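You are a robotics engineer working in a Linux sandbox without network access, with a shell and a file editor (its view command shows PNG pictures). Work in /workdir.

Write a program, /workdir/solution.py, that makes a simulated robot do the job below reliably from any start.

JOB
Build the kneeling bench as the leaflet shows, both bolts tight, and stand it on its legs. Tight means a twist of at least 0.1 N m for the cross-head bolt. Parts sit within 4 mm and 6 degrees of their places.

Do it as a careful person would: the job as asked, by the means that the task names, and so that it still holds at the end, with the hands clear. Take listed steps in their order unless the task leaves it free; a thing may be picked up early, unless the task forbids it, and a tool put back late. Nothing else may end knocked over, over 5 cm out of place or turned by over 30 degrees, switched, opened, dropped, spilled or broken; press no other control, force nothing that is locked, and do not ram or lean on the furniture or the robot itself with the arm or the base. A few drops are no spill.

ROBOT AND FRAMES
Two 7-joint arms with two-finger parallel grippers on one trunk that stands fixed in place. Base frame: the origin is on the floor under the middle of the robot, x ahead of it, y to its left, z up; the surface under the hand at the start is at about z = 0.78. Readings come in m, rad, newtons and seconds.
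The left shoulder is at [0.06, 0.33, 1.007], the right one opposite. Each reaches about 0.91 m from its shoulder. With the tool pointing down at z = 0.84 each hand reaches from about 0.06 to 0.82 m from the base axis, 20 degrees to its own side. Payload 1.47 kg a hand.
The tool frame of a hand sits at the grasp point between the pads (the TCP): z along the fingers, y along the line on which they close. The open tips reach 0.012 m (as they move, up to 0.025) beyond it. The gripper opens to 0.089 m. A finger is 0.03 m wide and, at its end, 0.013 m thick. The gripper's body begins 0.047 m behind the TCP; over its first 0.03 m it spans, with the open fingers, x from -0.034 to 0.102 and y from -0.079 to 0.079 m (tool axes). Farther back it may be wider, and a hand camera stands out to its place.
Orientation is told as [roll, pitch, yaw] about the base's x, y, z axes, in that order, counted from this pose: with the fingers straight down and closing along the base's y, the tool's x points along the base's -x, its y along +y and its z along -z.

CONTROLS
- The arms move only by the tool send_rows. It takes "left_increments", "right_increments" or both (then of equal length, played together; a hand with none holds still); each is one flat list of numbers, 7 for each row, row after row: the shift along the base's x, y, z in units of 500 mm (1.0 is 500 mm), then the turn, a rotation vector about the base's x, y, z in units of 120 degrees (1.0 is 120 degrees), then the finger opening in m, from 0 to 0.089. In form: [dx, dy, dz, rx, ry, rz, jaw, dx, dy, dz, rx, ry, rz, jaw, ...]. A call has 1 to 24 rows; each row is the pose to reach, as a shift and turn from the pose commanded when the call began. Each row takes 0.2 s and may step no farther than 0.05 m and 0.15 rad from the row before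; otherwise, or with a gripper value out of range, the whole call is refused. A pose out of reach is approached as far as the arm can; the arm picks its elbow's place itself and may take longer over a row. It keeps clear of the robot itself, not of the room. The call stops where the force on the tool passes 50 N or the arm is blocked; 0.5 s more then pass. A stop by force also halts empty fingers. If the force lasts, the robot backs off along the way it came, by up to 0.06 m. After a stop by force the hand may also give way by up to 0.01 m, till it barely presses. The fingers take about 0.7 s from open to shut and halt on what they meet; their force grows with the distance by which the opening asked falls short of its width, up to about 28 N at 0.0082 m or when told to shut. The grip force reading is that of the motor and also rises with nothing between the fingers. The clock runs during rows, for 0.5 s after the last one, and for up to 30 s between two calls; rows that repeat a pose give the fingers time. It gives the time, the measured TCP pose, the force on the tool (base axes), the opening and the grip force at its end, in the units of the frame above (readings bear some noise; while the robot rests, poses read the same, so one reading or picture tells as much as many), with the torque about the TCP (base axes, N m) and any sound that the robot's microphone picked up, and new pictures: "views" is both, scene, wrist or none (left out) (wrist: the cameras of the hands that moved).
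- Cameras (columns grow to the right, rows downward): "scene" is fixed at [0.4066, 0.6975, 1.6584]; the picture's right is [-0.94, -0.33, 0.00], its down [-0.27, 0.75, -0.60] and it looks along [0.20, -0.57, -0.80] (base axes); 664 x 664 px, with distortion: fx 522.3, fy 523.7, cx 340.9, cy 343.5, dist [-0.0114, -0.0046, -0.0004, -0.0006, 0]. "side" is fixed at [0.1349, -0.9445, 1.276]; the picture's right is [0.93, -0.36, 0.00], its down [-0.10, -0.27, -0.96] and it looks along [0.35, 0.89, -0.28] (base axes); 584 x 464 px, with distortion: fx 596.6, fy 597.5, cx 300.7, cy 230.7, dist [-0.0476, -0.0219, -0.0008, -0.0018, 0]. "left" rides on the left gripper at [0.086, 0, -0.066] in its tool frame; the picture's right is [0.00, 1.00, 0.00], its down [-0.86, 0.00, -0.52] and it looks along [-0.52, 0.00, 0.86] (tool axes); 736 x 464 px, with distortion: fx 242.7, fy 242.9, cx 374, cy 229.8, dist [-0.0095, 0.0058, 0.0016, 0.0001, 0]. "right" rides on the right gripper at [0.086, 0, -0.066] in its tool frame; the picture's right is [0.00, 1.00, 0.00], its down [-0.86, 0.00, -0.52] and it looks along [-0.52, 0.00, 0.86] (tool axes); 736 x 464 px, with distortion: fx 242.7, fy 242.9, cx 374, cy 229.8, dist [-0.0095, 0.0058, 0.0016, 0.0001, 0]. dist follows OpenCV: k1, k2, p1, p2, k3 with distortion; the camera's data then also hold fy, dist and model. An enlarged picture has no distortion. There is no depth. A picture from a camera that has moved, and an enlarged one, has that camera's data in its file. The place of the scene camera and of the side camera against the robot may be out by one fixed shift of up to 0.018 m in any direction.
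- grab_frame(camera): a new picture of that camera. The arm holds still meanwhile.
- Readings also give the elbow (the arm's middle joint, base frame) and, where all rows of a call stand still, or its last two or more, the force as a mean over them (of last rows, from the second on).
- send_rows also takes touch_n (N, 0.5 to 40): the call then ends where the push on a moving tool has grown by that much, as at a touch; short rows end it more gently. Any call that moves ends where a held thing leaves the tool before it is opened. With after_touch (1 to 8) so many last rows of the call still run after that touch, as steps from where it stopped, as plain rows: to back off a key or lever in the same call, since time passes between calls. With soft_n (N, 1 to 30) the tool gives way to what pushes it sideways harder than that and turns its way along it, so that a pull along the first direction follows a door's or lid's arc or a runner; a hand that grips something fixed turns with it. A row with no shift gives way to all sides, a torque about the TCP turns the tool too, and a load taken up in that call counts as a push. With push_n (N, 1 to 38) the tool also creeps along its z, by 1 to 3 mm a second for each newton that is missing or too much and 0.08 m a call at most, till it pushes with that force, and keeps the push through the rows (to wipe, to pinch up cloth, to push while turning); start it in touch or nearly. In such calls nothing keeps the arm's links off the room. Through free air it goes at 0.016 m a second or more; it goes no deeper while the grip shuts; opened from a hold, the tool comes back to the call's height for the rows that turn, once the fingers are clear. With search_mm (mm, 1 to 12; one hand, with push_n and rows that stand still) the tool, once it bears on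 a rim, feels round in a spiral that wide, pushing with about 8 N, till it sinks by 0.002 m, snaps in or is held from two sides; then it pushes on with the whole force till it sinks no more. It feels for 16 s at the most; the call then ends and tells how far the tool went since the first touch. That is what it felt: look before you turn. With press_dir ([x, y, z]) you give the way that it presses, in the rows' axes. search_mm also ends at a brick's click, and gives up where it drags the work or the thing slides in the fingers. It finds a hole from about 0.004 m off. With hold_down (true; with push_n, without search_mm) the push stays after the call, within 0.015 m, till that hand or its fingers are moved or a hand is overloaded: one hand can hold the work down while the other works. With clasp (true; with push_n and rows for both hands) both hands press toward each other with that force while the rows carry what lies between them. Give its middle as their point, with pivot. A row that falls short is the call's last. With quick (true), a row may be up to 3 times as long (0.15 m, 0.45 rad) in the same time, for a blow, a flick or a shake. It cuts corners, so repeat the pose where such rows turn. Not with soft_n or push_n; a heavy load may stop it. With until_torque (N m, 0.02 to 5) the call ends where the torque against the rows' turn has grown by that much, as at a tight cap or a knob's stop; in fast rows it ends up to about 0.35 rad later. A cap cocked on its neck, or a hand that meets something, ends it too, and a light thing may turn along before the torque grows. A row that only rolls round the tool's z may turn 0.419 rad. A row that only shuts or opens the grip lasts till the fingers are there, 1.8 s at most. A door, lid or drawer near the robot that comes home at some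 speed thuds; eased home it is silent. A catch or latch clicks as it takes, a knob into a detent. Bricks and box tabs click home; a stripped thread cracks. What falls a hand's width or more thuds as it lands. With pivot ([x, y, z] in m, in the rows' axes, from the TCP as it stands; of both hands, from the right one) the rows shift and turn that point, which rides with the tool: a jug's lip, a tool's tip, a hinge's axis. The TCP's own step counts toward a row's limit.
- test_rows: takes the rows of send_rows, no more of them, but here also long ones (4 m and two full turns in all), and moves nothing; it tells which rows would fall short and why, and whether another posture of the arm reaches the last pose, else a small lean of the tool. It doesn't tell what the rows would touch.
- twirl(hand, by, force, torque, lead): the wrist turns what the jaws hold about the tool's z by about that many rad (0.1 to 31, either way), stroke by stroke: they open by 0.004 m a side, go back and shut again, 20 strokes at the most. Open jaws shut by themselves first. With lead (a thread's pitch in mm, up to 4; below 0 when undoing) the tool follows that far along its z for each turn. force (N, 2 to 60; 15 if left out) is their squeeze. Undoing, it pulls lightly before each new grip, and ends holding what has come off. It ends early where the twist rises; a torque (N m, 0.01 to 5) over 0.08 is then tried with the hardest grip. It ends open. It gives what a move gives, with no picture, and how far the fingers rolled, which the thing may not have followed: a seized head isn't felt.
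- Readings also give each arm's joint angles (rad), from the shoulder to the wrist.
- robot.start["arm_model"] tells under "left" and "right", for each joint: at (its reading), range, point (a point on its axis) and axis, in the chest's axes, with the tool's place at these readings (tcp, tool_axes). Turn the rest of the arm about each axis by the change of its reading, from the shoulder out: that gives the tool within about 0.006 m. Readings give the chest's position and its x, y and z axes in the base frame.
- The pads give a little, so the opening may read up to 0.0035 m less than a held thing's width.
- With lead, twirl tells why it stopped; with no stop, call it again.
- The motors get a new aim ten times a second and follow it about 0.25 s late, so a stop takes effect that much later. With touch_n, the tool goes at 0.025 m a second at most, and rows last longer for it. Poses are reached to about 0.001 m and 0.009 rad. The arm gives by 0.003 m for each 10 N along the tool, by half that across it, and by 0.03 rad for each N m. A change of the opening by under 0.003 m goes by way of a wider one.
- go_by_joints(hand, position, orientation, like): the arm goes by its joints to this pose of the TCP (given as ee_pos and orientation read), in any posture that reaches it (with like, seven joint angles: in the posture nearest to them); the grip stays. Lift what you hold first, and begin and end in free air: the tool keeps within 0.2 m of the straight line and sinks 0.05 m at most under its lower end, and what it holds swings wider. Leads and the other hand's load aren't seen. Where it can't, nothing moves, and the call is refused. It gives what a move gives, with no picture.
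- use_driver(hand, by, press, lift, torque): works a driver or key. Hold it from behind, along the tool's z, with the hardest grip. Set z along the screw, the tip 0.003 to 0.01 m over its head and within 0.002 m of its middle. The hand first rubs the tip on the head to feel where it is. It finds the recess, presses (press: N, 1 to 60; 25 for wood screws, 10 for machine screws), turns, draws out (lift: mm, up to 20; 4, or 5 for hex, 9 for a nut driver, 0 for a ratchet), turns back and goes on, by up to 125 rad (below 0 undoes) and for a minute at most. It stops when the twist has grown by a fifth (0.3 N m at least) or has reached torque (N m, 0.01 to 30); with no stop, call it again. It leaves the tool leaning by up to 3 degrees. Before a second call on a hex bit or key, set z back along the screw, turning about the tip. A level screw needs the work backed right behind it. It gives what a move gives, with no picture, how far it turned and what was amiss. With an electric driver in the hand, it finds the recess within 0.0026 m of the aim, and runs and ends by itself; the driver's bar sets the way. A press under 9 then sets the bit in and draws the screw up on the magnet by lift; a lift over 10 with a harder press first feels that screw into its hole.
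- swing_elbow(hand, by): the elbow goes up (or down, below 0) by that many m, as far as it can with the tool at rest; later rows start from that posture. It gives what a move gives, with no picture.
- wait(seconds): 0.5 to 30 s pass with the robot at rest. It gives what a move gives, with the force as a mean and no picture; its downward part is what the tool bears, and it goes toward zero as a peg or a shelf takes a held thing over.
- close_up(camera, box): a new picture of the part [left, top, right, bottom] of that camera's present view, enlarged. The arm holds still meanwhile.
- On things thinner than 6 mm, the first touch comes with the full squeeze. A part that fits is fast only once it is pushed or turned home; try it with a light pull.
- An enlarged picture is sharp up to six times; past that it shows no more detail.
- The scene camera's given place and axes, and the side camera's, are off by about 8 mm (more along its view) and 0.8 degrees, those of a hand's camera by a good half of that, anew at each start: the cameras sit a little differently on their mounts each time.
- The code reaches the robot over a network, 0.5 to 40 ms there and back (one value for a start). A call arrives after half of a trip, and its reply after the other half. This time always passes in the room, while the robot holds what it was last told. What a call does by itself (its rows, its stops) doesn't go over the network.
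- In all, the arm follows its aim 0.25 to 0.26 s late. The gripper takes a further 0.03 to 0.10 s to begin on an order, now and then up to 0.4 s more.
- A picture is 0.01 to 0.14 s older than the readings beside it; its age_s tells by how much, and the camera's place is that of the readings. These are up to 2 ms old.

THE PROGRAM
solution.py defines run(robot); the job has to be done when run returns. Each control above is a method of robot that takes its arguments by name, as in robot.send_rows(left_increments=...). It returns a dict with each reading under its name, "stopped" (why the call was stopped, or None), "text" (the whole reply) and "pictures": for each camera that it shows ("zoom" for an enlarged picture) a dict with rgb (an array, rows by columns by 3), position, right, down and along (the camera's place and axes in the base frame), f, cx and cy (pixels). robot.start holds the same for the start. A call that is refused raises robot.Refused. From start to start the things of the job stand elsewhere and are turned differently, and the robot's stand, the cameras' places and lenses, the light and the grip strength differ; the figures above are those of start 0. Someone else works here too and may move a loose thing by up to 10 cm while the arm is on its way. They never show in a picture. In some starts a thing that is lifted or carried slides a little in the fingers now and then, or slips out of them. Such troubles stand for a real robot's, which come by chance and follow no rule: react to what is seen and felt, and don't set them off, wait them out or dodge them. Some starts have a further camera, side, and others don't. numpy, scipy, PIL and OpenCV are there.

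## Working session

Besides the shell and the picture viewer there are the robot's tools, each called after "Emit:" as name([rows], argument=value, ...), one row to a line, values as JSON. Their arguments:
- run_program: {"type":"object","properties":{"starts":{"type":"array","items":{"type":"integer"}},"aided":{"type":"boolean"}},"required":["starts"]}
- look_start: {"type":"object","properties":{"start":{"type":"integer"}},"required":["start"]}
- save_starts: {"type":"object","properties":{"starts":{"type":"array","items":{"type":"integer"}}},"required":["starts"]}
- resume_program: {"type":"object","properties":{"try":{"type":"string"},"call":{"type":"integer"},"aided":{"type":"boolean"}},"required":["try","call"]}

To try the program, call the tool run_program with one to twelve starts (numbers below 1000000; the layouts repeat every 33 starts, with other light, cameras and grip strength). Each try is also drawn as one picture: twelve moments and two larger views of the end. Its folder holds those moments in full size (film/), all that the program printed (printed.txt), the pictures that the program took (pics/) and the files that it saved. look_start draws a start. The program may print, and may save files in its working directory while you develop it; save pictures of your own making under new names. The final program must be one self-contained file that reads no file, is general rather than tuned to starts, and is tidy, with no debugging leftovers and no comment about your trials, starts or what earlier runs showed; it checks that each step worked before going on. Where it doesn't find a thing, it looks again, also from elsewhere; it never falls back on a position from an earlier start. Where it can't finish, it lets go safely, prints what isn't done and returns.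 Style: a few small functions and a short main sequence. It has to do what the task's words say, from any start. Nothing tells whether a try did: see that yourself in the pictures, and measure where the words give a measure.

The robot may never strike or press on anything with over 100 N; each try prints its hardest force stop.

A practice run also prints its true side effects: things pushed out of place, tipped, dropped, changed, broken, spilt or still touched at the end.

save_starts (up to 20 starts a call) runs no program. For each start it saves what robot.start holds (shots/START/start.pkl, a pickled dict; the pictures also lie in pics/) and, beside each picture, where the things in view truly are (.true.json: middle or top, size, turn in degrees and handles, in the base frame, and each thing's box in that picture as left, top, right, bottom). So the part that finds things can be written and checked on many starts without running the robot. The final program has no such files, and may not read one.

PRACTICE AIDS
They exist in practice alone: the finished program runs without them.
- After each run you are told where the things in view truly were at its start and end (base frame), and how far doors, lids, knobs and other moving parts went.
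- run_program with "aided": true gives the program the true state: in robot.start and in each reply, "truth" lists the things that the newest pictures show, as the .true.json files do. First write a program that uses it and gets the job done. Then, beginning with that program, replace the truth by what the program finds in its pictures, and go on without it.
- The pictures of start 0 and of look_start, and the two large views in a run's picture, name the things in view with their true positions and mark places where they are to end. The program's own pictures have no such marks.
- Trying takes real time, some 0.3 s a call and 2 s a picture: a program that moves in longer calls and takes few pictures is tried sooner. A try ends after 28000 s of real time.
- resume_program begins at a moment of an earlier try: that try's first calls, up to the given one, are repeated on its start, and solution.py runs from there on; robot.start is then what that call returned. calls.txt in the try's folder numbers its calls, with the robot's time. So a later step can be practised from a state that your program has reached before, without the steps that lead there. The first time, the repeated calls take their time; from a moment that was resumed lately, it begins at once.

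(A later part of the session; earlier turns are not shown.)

```bash
cd /workdir; grep -n "" runs/035_start40/log.txt | sed -n '/#21 /,/#28/p' | cut -c1-170; grep -h elbow runs/035_start*/log.txt | cut -c1-150 | awk 'NR%3==0' | head -20
```

```text
57:169 260.9 #21 sight locking bar moved 1.5 err [-0.2  0.2  0. ] yaw -0.9/-1.0 tilt 0.0/0 q [0.82] 
58:171 265.4      r {'touch_n': 6} [0.2962, 0.0957, 0.8316] F [0.7, 0.4, 0.1] M [-0.03, 0.02, 0.03] jaw 0.0462
59:173 267.5 close_on right locking bar [0.2973 0.0956 0.8315] lean 0.18 roll 2.0 q7 -1.6 jaw 0.036
60:176 269.0 #22 held locking bar moved 1.3 err [-0.7 -0.2 -0. ] yaw -1.1/-1.0 tilt 0.4/0 q [0.66, 0.79] 
61:183 295.6 #23 held locking bar moved 4.5 err [-0.1 -3.   9.3] yaw 88.9/89.0 tilt 2.1/2 q [0.51, 0.64] 
62:184 298.7      r {'touch_n': 5.0} [0.4385, -0.3619, 0.8413] F [0.2, -2.5, -0.3] M [0.15, 0.01, 0.02] jaw 0.036
63:185 300.0      r {'touch_n': 2.5} [0.4381, -0.3597, 0.8404] F [-1.3, 0.5, 0.4] M [0.24, 0.02, 0.1] jaw 0.036 stopped in row 4 (right hand): touch; the commanded pose n
64:188 302.8      r {'touch_n': 2.5} [0.4377, -0.3578, 0.8412] F [0.0, -0.3, -1.6] M [-0.17, 0.02, 0.0] jaw 0.036 stopped in row 4 (right hand): touch; the commanded pose
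65:191 305.5      r {'touch_n': 2.5} [0.4387, -0.3582, 0.8388] F [0.7, -1.1, -1.1] M [-0.15, -0.02, 0.01] jaw 0.036 stopped in row 4 (right hand): touch; the commanded po
66:195 309.1      r {'touch_n': 2.5} [0.4378, -0.3576, 0.8421] F [0.0, 0.0, -0.7] M [-0.09, 0.02, 0.06] jaw 0.036 stopped in row 5 (right hand): touch; the commanded pose
67:199 312.6      r {'touch_n': 2.5} [0.4407, -0.3579, 0.8394] F [-0.3, 0.0, -0.8] M [-0.12, -0.03, 0.04] jaw 0.036 stopped in row 5 (right hand): touch; the commanded po
68:202 315.6      r {'touch_n': 2.5} [0.4364, -0.3575, 0.8416] F [0.2, -1.1, -0.5] M [-0.08, 0.01, 0.02] jaw 0.036 stopped in row 5 (right hand): touch; the commanded pos
69:206 319.1      r {'touch_n': 2.5} [0.4414, -0.3575, 0.8389] F [-0.5, -1.2, -0.7] M [-0.08, 0.01, 0.0] jaw 0.036 stopped in row 5 (right hand): touch; the commanded pos
70:210 322.6      r {'touch_n': 2.5} [0.4367, -0.3572, 0.839] F [0.2, -0.1, -1.1] M [-0.07, -0.02, -0.02] jaw 0.036 stopped in row 4 (right hand): touch; the commanded po
71:213 325.5      r {'touch_n': 2.5} [0.4406, -0.3565, 0.843] F [0.1, -0.8, -1.7] M [-0.15, 0.01, 0.0] jaw 0.036 stopped in row 5 (right hand): touch; the commanded pose 
72:216 328.4      r {'touch_n': 2.5} [0.4364, -0.3564, 0.8426] F [0.1, -0.6, -0.8] M [-0.09, 0.0, 0.05] jaw 0.036 stopped in row 5 (right hand): touch; the commanded pose
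73:219 331.3      r {'touch_n': 2.5} [0.4393, -0.3566, 0.8366] F [0.6, -1.0, -1.2] M [-0.05, -0.01, -0.01] jaw 0.036 stopped in row 5 (right hand): touch; the commanded p
74:223 335.3      r {'touch_n': 2.5} [0.4383, -0.3516, 0.8436] F [-0.5, -0.4, -1.9] M [-0.12, 0.03, -0.02] jaw 0.036
75:224 336.2      r {'touch_n': 3.75} [0.439, -0.3438, 0.8436] F [0.3, -0.7, -0.2] M [-0.14, -0.02, -0.19] jaw 0.036
76:224 336.2 insert right [ 0.439  -0.3438  0.8436] lean 0.16 roll -1.4 q7 1.3 jaw 0.036
77:225 341.6      r {'touch_n': 3} [0.4401, -0.2315, 0.8424] F [0.0, 0.1, -0.8] M [-0.06, -0.05, -0.17] jaw 0.036
78:226 345.9      r {'touch_n': 3} [0.4428, -0.1484, 0.8406] F [-1.0, 1.0, 0.4] M [0.03, 0.0, 0.0] jaw 0.036 stopped in row 19 (right hand): touch; the commanded pose no
79:227 347.4      r {'touch_n': 3} [0.4425, -0.1413, 0.8412] F [-0.7, -0.5, 1.7] M [0.1, -0.03, 0.02] jaw 0.036 stopped in row 2 (right hand): touch; the commanded pose n
80:228 348.1      r {'touch_n': 3} [0.4428, -0.1414, 0.841] F [-0.8, 1.0, 4.8] M [0.26, -0.04, 0.1] jaw 0.036
81:230 351.1 let_go right seat [ 0.4428 -0.142   0.8997] lean 0.15 roll -2.0 q7 1.9 jaw 0.0454
82:236 357.5 #24 seat seat moved 5.4 err [-0.9  0.2  0. ] yaw 88.9/-91.0 tilt 0.0/0 q [0.79] 
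83:236 357.5 #25 inspect locking bar moved 3.7 err [-0.7  0.7  0.2] yaw 88.9/89.0 tilt 2.9/3 q [0.8] fitted
84:236 357.5 #25 inspect seat moved 5.4 err [-0.9  0.2  0. ] yaw 88.9/-91.0 tilt 0.0/0 q [0.8] 
85:240 368.9      r {'touch_n': 6} [0.4445, 0.0139, 0.8358] F [0.0, -0.1, 0.0] M [0.02, -0.02, -0.03] jaw 0.0454
86:242 371.0 close_on right locking bar [0.4449 0.0157 0.835 ] lean 0.05 roll 0.8 q7 -0.6 jaw 0.0358
87:245 377.4      r {'touch_n': 3} [0.4489, 0.1114, 0.8398] F [0.1, 0.8, -0.6] M [0.13, 0.0, 0.01] jaw 0.0358
88:246 378.1      r {'touch_n': 5.0} [0.4475, 0.1163, 0.8398] F [0.5, -0.5, -1.0] M [0.07, 0.01, 0.02] jaw 0.0358
89:248 379.7      r {'touch_n': 2.5} [0.4469, 0.1144, 0.8399] F [-0.7, 1.1, -0.7] M [0.02, -0.03, 0.13] jaw 0.0358 stopped in row 2 (right hand): touch; the commanded pos
90:250 381.6      r {'touch_n': 2.5} [0.4467, 0.1191, 0.8401] F [-0.3, -0.2, 0.6] M [0.3, -0.03, 0.05] jaw 0.0358 stopped in row 4 (right hand): touch; the commanded pose
91:254 384.7      r {'touch_n': 2.5} [0.4478, 0.1168, 0.8399] F [0.4, 0.7, 1.7] M [-0.32, 0.03, 0.01] jaw 0.0358 stopped in row 2 (right hand): touch; the commanded pose 
92:257 387.9      r {'touch_n': 2.5} [0.4477, 0.1236, 0.8408] F [-0.1, -0.7, -1.1] M [0.07, 0.0, -0.05] jaw 0.0358 stopped in row 6 (right hand): touch; the commanded pos
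93:258 388.8      r {'touch_n': 3.75} [0.4476, 0.1238, 0.8404] F [-0.2, -0.2, -1.2] M [0.03, 0.01, 0.0] jaw 0.0358 stopped in row 2 (right hand): touch; the commanded pos
94:262 393.0      r {'touch_n': 2.5} [0.4489, 0.1256, 0.8398] F [0.2, 0.0, 2.0] M [-0.28, 0.0, -0.04] jaw 0.0358 stopped in row 6 (right hand): touch; the commanded pose 
95:263 393.9      r {'touch_n': 3.75} [0.4489, 0.126, 0.8399] F [-0.9, 0.6, 0.6] M [-0.31, 0.03, -0.15] jaw 0.0358 stopped in row 2 (right hand): touch; the commanded pos
96:266 396.4      r {'touch_n': 2.5} [0.4456, 0.1166, 0.8399] F [0.1, 1.5, 0.7] M [-0.24, 0.02, 0.06] jaw 0.0358 stopped in row 3 (right hand): touch; the commanded pose 
97:270 399.5      r {'touch_n': 2.5} [0.4484, 0.1147, 0.8397] F [0.1, -1.2, 1.5] M [0.11, 0.05, -0.03] jaw 0.0358 stopped in row 3 (right hand): touch; the commanded pose
98:274 402.4      r {'touch_n': 2.5} [0.4455, 0.1162, 0.8396] F [-0.6, 0.0, 1.0] M [-0.29, 0.01, -0.01] jaw 0.0358 stopped in row 2 (right hand): touch; the commanded pos
99:277 405.7      r {'touch_n': 2.5} [0.4497, 0.1257, 0.8416] F [-0.1, -0.3, -2.9] M [0.24, -0.01, 0.01] jaw 0.0358
100:278 406.8      r {'touch_n': 3.75} [0.4502, 0.1289, 0.8406] F [-0.8, -0.2, -1.6] M [0.1, 0.02, 0.04] jaw 0.0358 stopped in row 2 (right hand): touch; the commanded po
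101:278 406.8 insert right [0.4502 0.1289 0.8406] lean 0.00 roll 0.7 q7 -0.5 jaw 0.0358
102:279 407.8      r {'touch_n': 3} [0.4498, 0.1295, 0.8406] F [-0.4, 0.1, -0.4] M [0.04, -0.01, 0.01] jaw 0.0358 stopped in row 1 (right hand): touch; the commanded pose
103:280 408.7      r {'touch_n': 3} [0.4495, 0.1298, 0.8407] F [-0.9, 0.4, -0.5] M [0.01, 0.02, 0.03] jaw 0.0358 stopped in row 1 (right hand): touch; the commanded pose 
104:281 409.7      r {'touch_n': 3} [0.4492, 0.1299, 0.8402] F [0.0, 0.0, -0.8] M [0.06, 0.0, 0.03] jaw 0.0358 stopped in row 1 (right hand): touch; the commanded pose no
105:282 410.6      r {'touch_n': 3} [0.4489, 0.1299, 0.8399] F [-0.9, -1.1, -1.6] M [0.08, -0.05, 0.01] jaw 0.0358 stopped in row 1 (right hand): touch; the commanded pos
106:286 414.8 let_go right seat [0.4471 0.1349 0.8983] lean 0.00 roll 0.7 q7 -0.5 jaw 0.0467
107:292 421.1 #26 seat seat moved 8.8 err [0.3 0.9 0. ] yaw 88.9/-91.0 tilt 0.0/0 q [0.74] 
108:292 421.1 #27 inspect locking bar moved 6.4 err [ 0.4 -1.3  4. ] yaw 88.6/89.0 tilt 0.0/2 q [0.8] fitted
109:292 421.1 #27 inspect seat moved 8.8 err [0.3 0.9 0. ] yaw 88.9/-91.0 tilt 0.0/0 q [0.8] 
110:296 432.3      r {'touch_n': 6} [0.4476, 0.067, 0.8392] F [-1.2, -0.2, 0.6] M [0.03, -0.02, 0.0] jaw 0.0467
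111:299 435.2 close_on right locking bar [0.4468 0.0651 0.839 ] lean 0.01 roll 0.7 q7 -0.6 jaw 0.036
112:302 437.3      r {'touch_n': 5.0} [0.4469, 0.0641, 0.8398] F [0.4, 1.3, -2.2] M [0.12, -0.06, -0.02] jaw 0.036
113:304 439.3      r {'touch_n': 2.5} [0.4484, 0.0647, 0.8393] F [-0.9, 0.0, -0.7] M [0.0, 0.01, -0.14] jaw 0.036 stopped in row 3 (right hand): touch; the commanded pose
114:307 441.9      r {'touch_n': 2.5} [0.4474, 0.0649, 0.8394] F [0.3, -0.2, 0.1] M [-0.05, -0.01, 0.0] jaw 0.036 stopped in row 3 (right hand): touch; the commanded pose
115:311 445.1      r {'touch_n': 2.5} [0.4481, 0.0634, 0.839] F [-0.8, 0.3, 2.2] M [-0.02, 0.04, 0.01] jaw 0.036 stopped in row 3 (right hand): touch; the commanded pose 
116:315 449.2      r {'touch_n': 2.5} [0.4475, 0.0648, 0.8407] F [-0.1, -1.2, -1.2] M [0.04, -0.01, 0.02] jaw 0.036 stopped in row 3 (right hand): touch; the commanded po
117:319 452.6      r {'touch_n': 2.5} [0.4499, 0.0652, 0.8405] F [0.3, -0.7, -1.0] M [0.08, -0.04, 0.06] jaw 0.036 stopped in row 4 (right hand): touch; the commanded pos
118:323 455.9      r {'touch_n': 2.5} [0.4464, 0.0662, 0.8401] F [-0.4, -2.0, -1.8] M [0.08, -0.05, 0.01] jaw 0.036 stopped in row 4 (right hand): touch; the commanded po
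119:327 459.9      r {'touch_n': 2.5} [0.4487, 0.0632, 0.8387] F [-0.5, 0.9, 2.1] M [-0.01, -0.01, 0.01] jaw 0.036 stopped in row 3 (right hand): touch; the commanded pos
120:331 463.0      r {'touch_n': 2.5} [0.4461, 0.0633, 0.8388] F [0.2, 0.2, 0.9] M [-0.1, 0.0, 0.04] jaw 0.036 stopped in row 2 (right hand): touch; the commanded pose no
121:334 465.7      r {'touch_n': 2.5} [0.4497, 0.0659, 0.8409] F [0.3, 0.8, -3.5] M [0.19, 0.03, -0.04] jaw 0.036 stopped in row 4 (right hand): touch; the commanded pose
122:338 469.3      r {'touch_n': 2.5} [0.4466, 0.068, 0.8401] F [0.4, -0.6, -1.0] M [0.02, -0.01, -0.02] jaw 0.036 stopped in row 5 (right hand): touch; the commanded pos
123:342 472.4      r {'touch_n': 2.5} [0.4478, 0.0642, 0.839] F [-0.4, -0.6, 0.1] M [0.36, -0.04, 0.09] jaw 0.036 stopped in row 2 (right hand): touch; the commanded pose
124:346 476.0      r {'touch_n': 2.5} [0.448, 0.0677, 0.8443] F [0.5, 0.3, -1.6] M [0.11, -0.01, -0.03] jaw 0.036 stopped in row 5 (right hand): touch; the commanded pose
125:350 479.8      r {'touch_n': 2.5} [0.4522, 0.0703, 0.8399] F [-0.1, -0.4, -1.1] M [-0.04, -0.01, -0.03] jaw 0.036 stopped in row 6 (right hand): touch; the commanded 
126:354 484.3      r {'touch_n': 2.5} [0.4452, 0.071, 0.8404] F [0.1, 0.5, -1.4] M [0.03, 0.02, -0.02] jaw 0.036 stopped in row 6 (right hand): touch; the commanded pose 
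127:355 485.5      r {'touch_n': 3.75} [0.4452, 0.0718, 0.8404] F [0.7, 0.3, -1.0] M [0.09, 0.0, 0.0] jaw 0.036 stopped in row 3 (right hand): touch; the commanded pose n
128:356 486.2 insert right [0.4445 0.0625 0.8406] lean 0.00 roll 0.8 q7 -0.6 jaw 0.036
129:356 486.2 PRINT Trouble with fitting the locking bar: the locking bar does not go in
130:356 486.2 ['run', 'fit_bar', 'draw_bar', 'thread_bar', 'insert']
131:356 486.2 back_away left [0.3008 0.5501 1.1482] lean 0.00 roll 0.3 q7 0.6 jaw 0.0464
132:357 487.4      r {'touch_n': 3} [0.4451, 0.0642, 0.8393] F [-0.3, 0.6, 0.7] M [-0.11, 0.03, 0.02] jaw 0.036 stopped in row 3 (right hand): touch; the commanded pose n
133:359 491.9      r {'touch_n': 10} [0.4452, 0.0629, 0.8998] F [0.3, -0.2, -0.1] M [0.02, 0.01, -0.03] jaw 0.0466
134:359 491.9 back_away right [0.4452 0.0629 0.8998] lean 0.00 roll 0.8 q7 -0.7 jaw 0.0466
135:386 593.8 #28 locate locking bar moved 141.4 err [-111.9   79.1  -26. ] yaw 90.4/89.0 tilt 0.0/2 q [0.21, 0.16, 0.2, 0.18, 0.18, 0.28] 
165 264.9   elbow right [-0.0655 -0.5222  1.1953] [-0.0667 -0.3868  1.2696] tool moved 0.0006 None
275 440.7   elbow right [-0.0856 -0.2503  1.2531] [-0.0518 -0.3154  1.2826] tool moved 0.0009 None
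127 201.3   elbow right [-0.0166 -0.1517  1.2333] [-0.0378 -0.2469  1.2753] tool moved 0.0005 None
 71 138.8   elbow left [-0.0735  0.4277  1.2497] [-0.052   0.3514  1.2813] tool moved 0.0003 None
 49  81.4   elbow left [-0.014   0.0957  1.1714] [0.0865 0.1507 1.244 ] tool moved 0.0005 None
172 293.9   elbow left [-0.0776  0.4456  1.242 ] [-0.0619  0.3703  1.2737] tool moved 0.0001 None
 28  50.4   elbow right [ 0.274  -0.3785  1.2117] [ 0.1558 -0.3066  1.2865] tool moved 0.0018 None
167 263.9   elbow right [ 0.0138 -0.6015  1.1226] [-0.0597 -0.3683  1.2765] tool moved 0.0004 None
268 429.5   elbow right [-0.0391 -0.5614  1.1663] [-0.0686 -0.391   1.2705] tool moved 0.0003 None
 70 136.4   elbow left [-0.0793  0.4257  1.2534] [-0.0496  0.3408  1.2855] tool moved 0.0003 None
172 277.8   elbow right [-0.0796 -0.4409  1.249 ] [-0.0644 -0.3807  1.2736] tool moved 0.0008 None
312 486.7   elbow left [-0.0799  0.4337  1.2499] [-0.0539  0.3455  1.2831] tool moved 0.0002 None
```

```bash
cd /workdir; ls; wc -l src/*; cat build.sh; cat solution.py; cat src/a_geometry.py src/b_parts.py
```

```text
__pycache__
build.sh
core.py
exp_tight.py
fake.py
lay.py
mont.py
old
pics
recs.py
runs
shots
solution.py
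spy.py
src
start0
stubs.py
sub.py
t_a.py
t_conf.py
t_drv.py
t_head.py
t_leg.py
t_pres.py
t_seat2.py
t_survey.py
watch.py
x0.npy
  131 src/a_geometry.py
  125 src/b_parts.py
  248 src/c_robot.py
  126 src/d_plan.py
  191 src/e_fit.py
  251 src/f_sight.py
  443 src/g_steps.py
   71 src/h_main.py
 1586 total
#!/bin/bash
cat /workdir/src/*.py > /workdir/core.py
import sys; sys.path.insert(0,'/workdir')
import watch
watch.with_twist()
from spy import run
"""Builds the kneeling bench (legs, locking bar, two bolts) and stands it on its legs."""
import functools
import itertools
from collections import namedtuple

import cv2
import numpy as np
from scipy import ndimage
from scipy.optimize import least_squares
from scipy.spatial import ConvexHull
from scipy.spatial.transform import Rotation

TABLE = 0.78
X, Y, UP = np.eye(3)


class Trouble(Exception):
    """A step did not work out."""


# ---------------------------------------------------------------- geometry (m, rad)

def first(items):
    return items[0]


def turn(vector):
    return Rotation.from_rotvec(vector).as_matrix()


def turn_vector(matrix):
    return Rotation.from_matrix(matrix).as_rotvec()


def length(vectors):
    return np.sqrt(np.square(vectors).sum(-1))


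def unit(vectors):
    return vectors / np.maximum(length(vectors), 1e-12)[..., None]


def cross(a, b):
    return a[..., [1, 2, 0]] * b[..., [2, 0, 1]] - a[..., [2, 0, 1]] * b[..., [1, 2, 0]]


def wrap(angle):
    return (angle + np.pi) % (2 * np.pi) - np.pi


def heading(vector):
    return np.arctan2(vector[1], vector[0])


def at_height(point, z):
    return np.array([point[0], point[1], z])


class Pose:
    """A rigid frame; pose @ pose chains frames and pose @ points maps points out of it."""

    def __init__(self, p=(0, 0, 0), R=np.eye(3)):
        self.p, self.R = np.array(p, float), np.array(R, float)

    def __matmul__(self, other):
        if isinstance(other, Pose):
            return Pose(self @ other.p, self.R @ other.R)
        return np.asarray(other, float) @ self.R.T + self.p

    def __add__(self, shift):
        return Pose(self.p + shift, self.R)

    x = property(lambda self: self.R[:, 0])
    y = property(lambda self: self.R[:, 1])
    z = property(lambda self: self.R[:, 2])
    inv = property(lambda self: Pose(-self.p @ self.R, self.R.T))

    def at_height(self, z):
        return Pose(at_height(self.p, z), self.R)

    def turned(self, vector, pivot):
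        R = turn(vector)
        return Pose(pivot + R @ (self.p - pivot), R @ self.R)

    def near(self, other, tolerance):
        return length(self.p - other.p) < tolerance and length(turn_vector(self.R @ other.R.T)) < 6 * tolerance


def flat(point=(0, 0, 0), yaw=0.0):
    return Pose(point, turn(UP * yaw))


def glide(start, goal, speed, spin=0.0, pivot=None):
    """Poses, one a row, from start to goal; spin is the part of the turn made about the vertical."""
    swing = turn_vector(goal.R @ (turn(UP * spin) @ start.R).T)
    arm = np.zeros(3) if pivot is None else start.inv @ pivot
    shift, angle = goal @ arm - start @ arm, abs(spin) + length(swing)
    rows = max((length(shift) + angle * length(arm)) / (0.2 * speed), angle / min(0.13, speed), 1e-3)
    steps = np.ones(int(np.ceil(rows)))
    if len(steps) > 2:
        steps = np.r_[0.4, steps, 0.4]
    parts = np.cumsum(steps)[:, None] / steps.sum()
    turns = turn(parts * swing) @ turn(parts * UP * spin) @ start.R
    return [Pose(start @ arm + part * shift - R @ arm, R) for part, R in zip(parts, turns)]


def box(*limits):
    """A box as its middle and three half edges, from its limits (or half sizes) along x, y and z."""
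    limits = np.array([limit if np.ndim(limit) else (-limit, limit) for limit in limits], float)
    return np.vstack([limits.mean(1), np.diag(np.abs(limits[:, 1] - limits[:, 0]) / 2)])


def placed(boxes, pose):
    boxes = np.reshape(boxes, (-1, 4, 3)) @ pose.R.T
    boxes[:, 0] += pose.p
    return boxes


def gaps(movers, obstacles):
    """For each obstacle box, how far it is at least from the nearest moving box (at most 0.05)."""
    apart = movers[:, None, 0] - obstacles[None, :, 0]
    spans = np.abs(movers[:, 1:]).sum(1)[:, None] + np.abs(obstacles[:, 1:]).sum(1)[None]
    i, j = np.nonzero((np.abs(apart) - spans).max(2) < 0.05)
    edges = np.concatenate([movers[i, 1:], obstacles[j, 1:]], 1)
    across = cross(edges[:, :3, None], edges[:, None, 3:]).reshape(-1, 9, 3)
    axes = unit(np.concatenate([edges, across + 1e-9 * edges[:, :1]], 1))
    between = np.abs(axes @ apart[i, j, :, None])[..., 0] - np.abs(axes @ edges.transpose(0, 2, 1)).sum(2)
    result = np.full(len(obstacles), 0.05)
    np.minimum.at(result, j, between.max(1))
    return result


# ---------------------------------------------------------------- the things of the job

def edges(corners, rounding, spacing):
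    """Points along the edges of a convex body less its rounding, each with its tangent and its faces' normals."""
    corners = np.array(corners, float)
    hull, rows = ConvexHull(corners - rounding * np.sign(corners - corners.mean(0))), []
    for (i, k), j in np.ndenumerate(hull.neighbors):
        normals = hull.equations[[i, j], :3]
        a, b = hull.points[np.delete(hull.simplices[i], k)]
        if i < j and normals[0] @ normals[1] < 0.999:
            count = int(np.ceil(np.sqrt(length(b - a) / spacing)))
            rows += [[a + (b - a) * (n + 0.5) / count, unit(b - a), *normals] for n in range(count)]
    return np.array(rows)


def corners_of(boxes):
    boxes = np.reshape(boxes, (-1, 4, 3))
    return (boxes[:, :1] + np.array(list(itertools.product((-1, 1), repeat=3))) @ boxes[:, 1:]).reshape(-1, 3)


def rod(*rings, open_top=False):
    """The edges of a round body through rings of some radius and height."""
    angles = np.linspace(0, 2 * np.pi, 16, endpoint=False)
    rows = edges([(r * np.cos(a), r * np.sin(a), z) for a in angles for r, z in rings], 0, 0.001)
    return rows[rows[:, 2:, 2].max(1) < 0.99] if open_top else rows


def rims(hollow, *frames):
    """The edges round a hollow's top, for each frame that has one in its x-y plane: points, tangents and normals."""
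    rows = hollow[(hollow[:, 2, 2] > 0.99) != (hollow[:, 3, 2] > 0.99)]
    rows[:, 2:] = UP
    return np.concatenate([placed(rows, frame) for frame in frames])


def pit(half_x, half_y):
    return edges(corners_of(box(half_x, half_y, (-0.01, 0))), 0, 0.001)


# The seat's frame lies on its upturned face, x to the robot's left and y toward the robot.
SEAT_TOP, LEG_FOOT, DRIVER_TIP = TABLE + 0.02, TABLE + 0.014, TABLE + 0.006
SLOT_DEPTH, LEG_FACE = 0.012, 0.009
SLOTS = np.array([[-0.16, 0, -SLOT_DEPTH], [0.16, 0, -SLOT_DEPTH]])
INSERTS = np.array([[-0.085, 0, 0], [0.085, 0, 0]])
BAR_HOLES = INSERTS + UP * 0.009
MORTISE, BAR_RESTS = 0.020, 0.019
BOLT_LOOSE, BOLT_TIGHT = 0.0375, 0.032

# boxes: for keeping clear; turns: like poses about z; lead: the point that enters an opening first;
# slip: how far it may move in the fingers (across, down, in pitch); rests: the ways it may come to rest.
Kind = namedtuple("Kind", "name boxes looks turns lead slip rests", defaults=(None, 1, (0, 0, 0), None, ()))
# tone: weights for the logarithms of red, green and blue that give a high sum on the thing and a low one on the table.
Looks = namedtuple("Looks", "edges rounding tone marks least", defaults=(np.zeros((0, 4, 3)), 0.3))
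CHERRY, RED, YELLOW, GREEN, STEEL, DARK = np.float32([(16, -24, 8), (2, -2, 0), (-3, 6, -3), (-4, 4, 0), (-4, 0, 4), (-3, -3, -3)])

SEAT_BOX, BAR_BOX, DRIVER_BOX = box(0.21, 0.08, (-0.02, 0)), box(0.183, 0.018, 0.009), box(0.021, 0.021, (0.11, 0.22))
LEG_CORNERS = [(x, y, z) for x in (-0.009, 0.009) for y, z in ((-0.065, 0), (0.065, 0), (0.065, 0.156), (-0.065, 0.174))]
BAR_CORNERS = corners_of([box(0.171, 0.018, 0.009), box(0.183, 0.015, 0.006)])
SLOT_RIMS = rims(pit(0.0095, 0.0655), *(Pose(at_height(slot, 0)) for slot in SLOTS))
MORTISE_RIMS = rims(pit(0.01, 0.019), *(Pose([side * LEG_FACE, 0, 0.032], turn(side * Y * np.pi / 2)) for side in (-1, 1)))
HOLE_RIMS = rims(rod((0.0033, -0.01), (0.0033, 0)), *map(Pose, BAR_HOLES))
BOLT_EDGES = np.concatenate([rod((0.0046, 0), (0.0054, -0.001), (0.0054, -0.004)),
                             rod((0.0029, -0.012), (0.0029, -0.0375), (0.0015, -0.039), open_top=True)])


ON_SIDE, STANDING = np.radians(95.9), np.radians(172.1)
PROFILE = np.array([(0, y, z) for y, z in ((0.08, 0), (-0.08, 0), (0.08, -0.02), (-0.08, -0.02),
                                           (0.065, 0.144), (-0.065, 0.162))])


def rolled(angle, clear=0.0):
    """The seat's frame with the bench rolled toward the robot by an angle, centred over a place on the table."""
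    R = turn(-angle * X)
    outline = PROFILE @ R.T
    return Pose([0, -(outline[:, 1].min() + outline[:, 1].max()) / 2, clear - outline[:, 2].min()], R)


def lying(*ways):
    """Poses on the table and on the seat, for each height above them and turn about y."""
    return tuple(Pose(UP * (level + height), turn(Y * angle)) for height, angle in ways for level in (TABLE, SEAT_TOP))


SEAT = Kind("seat", [SEAT_BOX], Looks(edges(corners_of(SEAT_BOX), 0.003, 0.0005), 0.003, CHERRY, SLOT_RIMS),
            2, rests=tuple(rolled(angle) + UP * TABLE for angle in (0, ON_SIDE, STANDING)))
LEG = Kind("leg", [box(0.009, 0.065, (0, 0.174))], Looks(edges(LEG_CORNERS, 0.0015, 0.0003), 0.0015, CHERRY, MORTISE_RIMS),
           1, (0, 0.065, 0), (0.015, 0.03, 0.2), lying((0, 0), (0.009, np.pi / 2), (0.009, -np.pi / 2)))
BAR = Kind("locking bar", [BAR_BOX], Looks(edges(BAR_CORNERS, 0.001, 0.0005), 0.001, CHERRY, HOLE_RIMS),
           2, (0.183, 0, 0), (0.006, 0.008, 0.15), lying((0.009, 0)))
BOLT = Kind("bolt", [box(0.0045, 0.0045, (-0.039, 0))], Looks(BOLT_EDGES, 0, STEEL),
            24, (0, 0, -0.039), (0.0004, 0.005, 0.25), lying((0.039, 0), (0.0056, 1.5)))
DRIVER = Kind("electric driver", [DRIVER_BOX], Looks(edges(corners_of(DRIVER_BOX), 0.006, 0.0003), 0.006, RED),
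              4, (0, 0, 0), (0.001, 0.02, 0.1), lying((0.021, np.pi / 2)))
BIT = Kind("bit", [box(0.013, 0.013, (0.086, 0.11)), box(0.004, 0.004, (0, 0.086))],
           Looks(rod((0.0008, 0), (0.0025, 0.004), (0.0025, 0.018), open_top=True), 0, DARK))
HAND_DRIVER = Kind("hand driver", [box(0.016, 0.016, (0, 0.19))], Looks(rod((0.014, 0.12), (0.014, 0.186)), 0, YELLOW), 24)
TOOL_BLOCK = Kind("tool block", [box(0.095, 0.035, (0, 0.07))])
HOLDER = Kind("leg holder", [box(0.095, 0.08, (0, 0.03))])
MAT = Kind("mat", [box(0.305, 0.09, (0, 0.125))],
           Looks(edges(corners_of(box(0.305, 0.085, (0.03, 0.05))), 0, 0.002), 0, GREEN, least=0.15), 2)
TABLE_TOP = Kind("table", [box(1.5, 1.5, (-0.1, 0))])


class Part:
    """A thing on the table, or one that rides on a carrier: a hand or the seat."""

    def __init__(self, kind, pose):
        self.kind, self.lost = kind, False
        self.put(pose)

    def put(self, pose, carrier=None):
        self.carrier, self.local = carrier, carrier.pose.inv @ pose if carrier else pose

    pose = property(lambda self: self.carrier.pose @ self.local if self.carrier else self.local)
    boxes = property(lambda self: placed(self.kind.boxes, self.pose))
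    middle = property(lambda self: self.boxes[0, 0])
    size = property(lambda self: length(self.kind.boxes[0][1:]).max())
    fitted = property(lambda self: isinstance(self.carrier, Part))

    def goes_with(self, thing):
        return thing is self or thing is self.carrier or (isinstance(self.carrier, Part) and self.carrier.goes_with(thing))

    def alike(self, pose):
        """The poses in which the part looks and fits the same as in this one."""
        return [pose @ flat(yaw=2 * np.pi * k / self.kind.turns) for k in range(self.kind.turns)]
```

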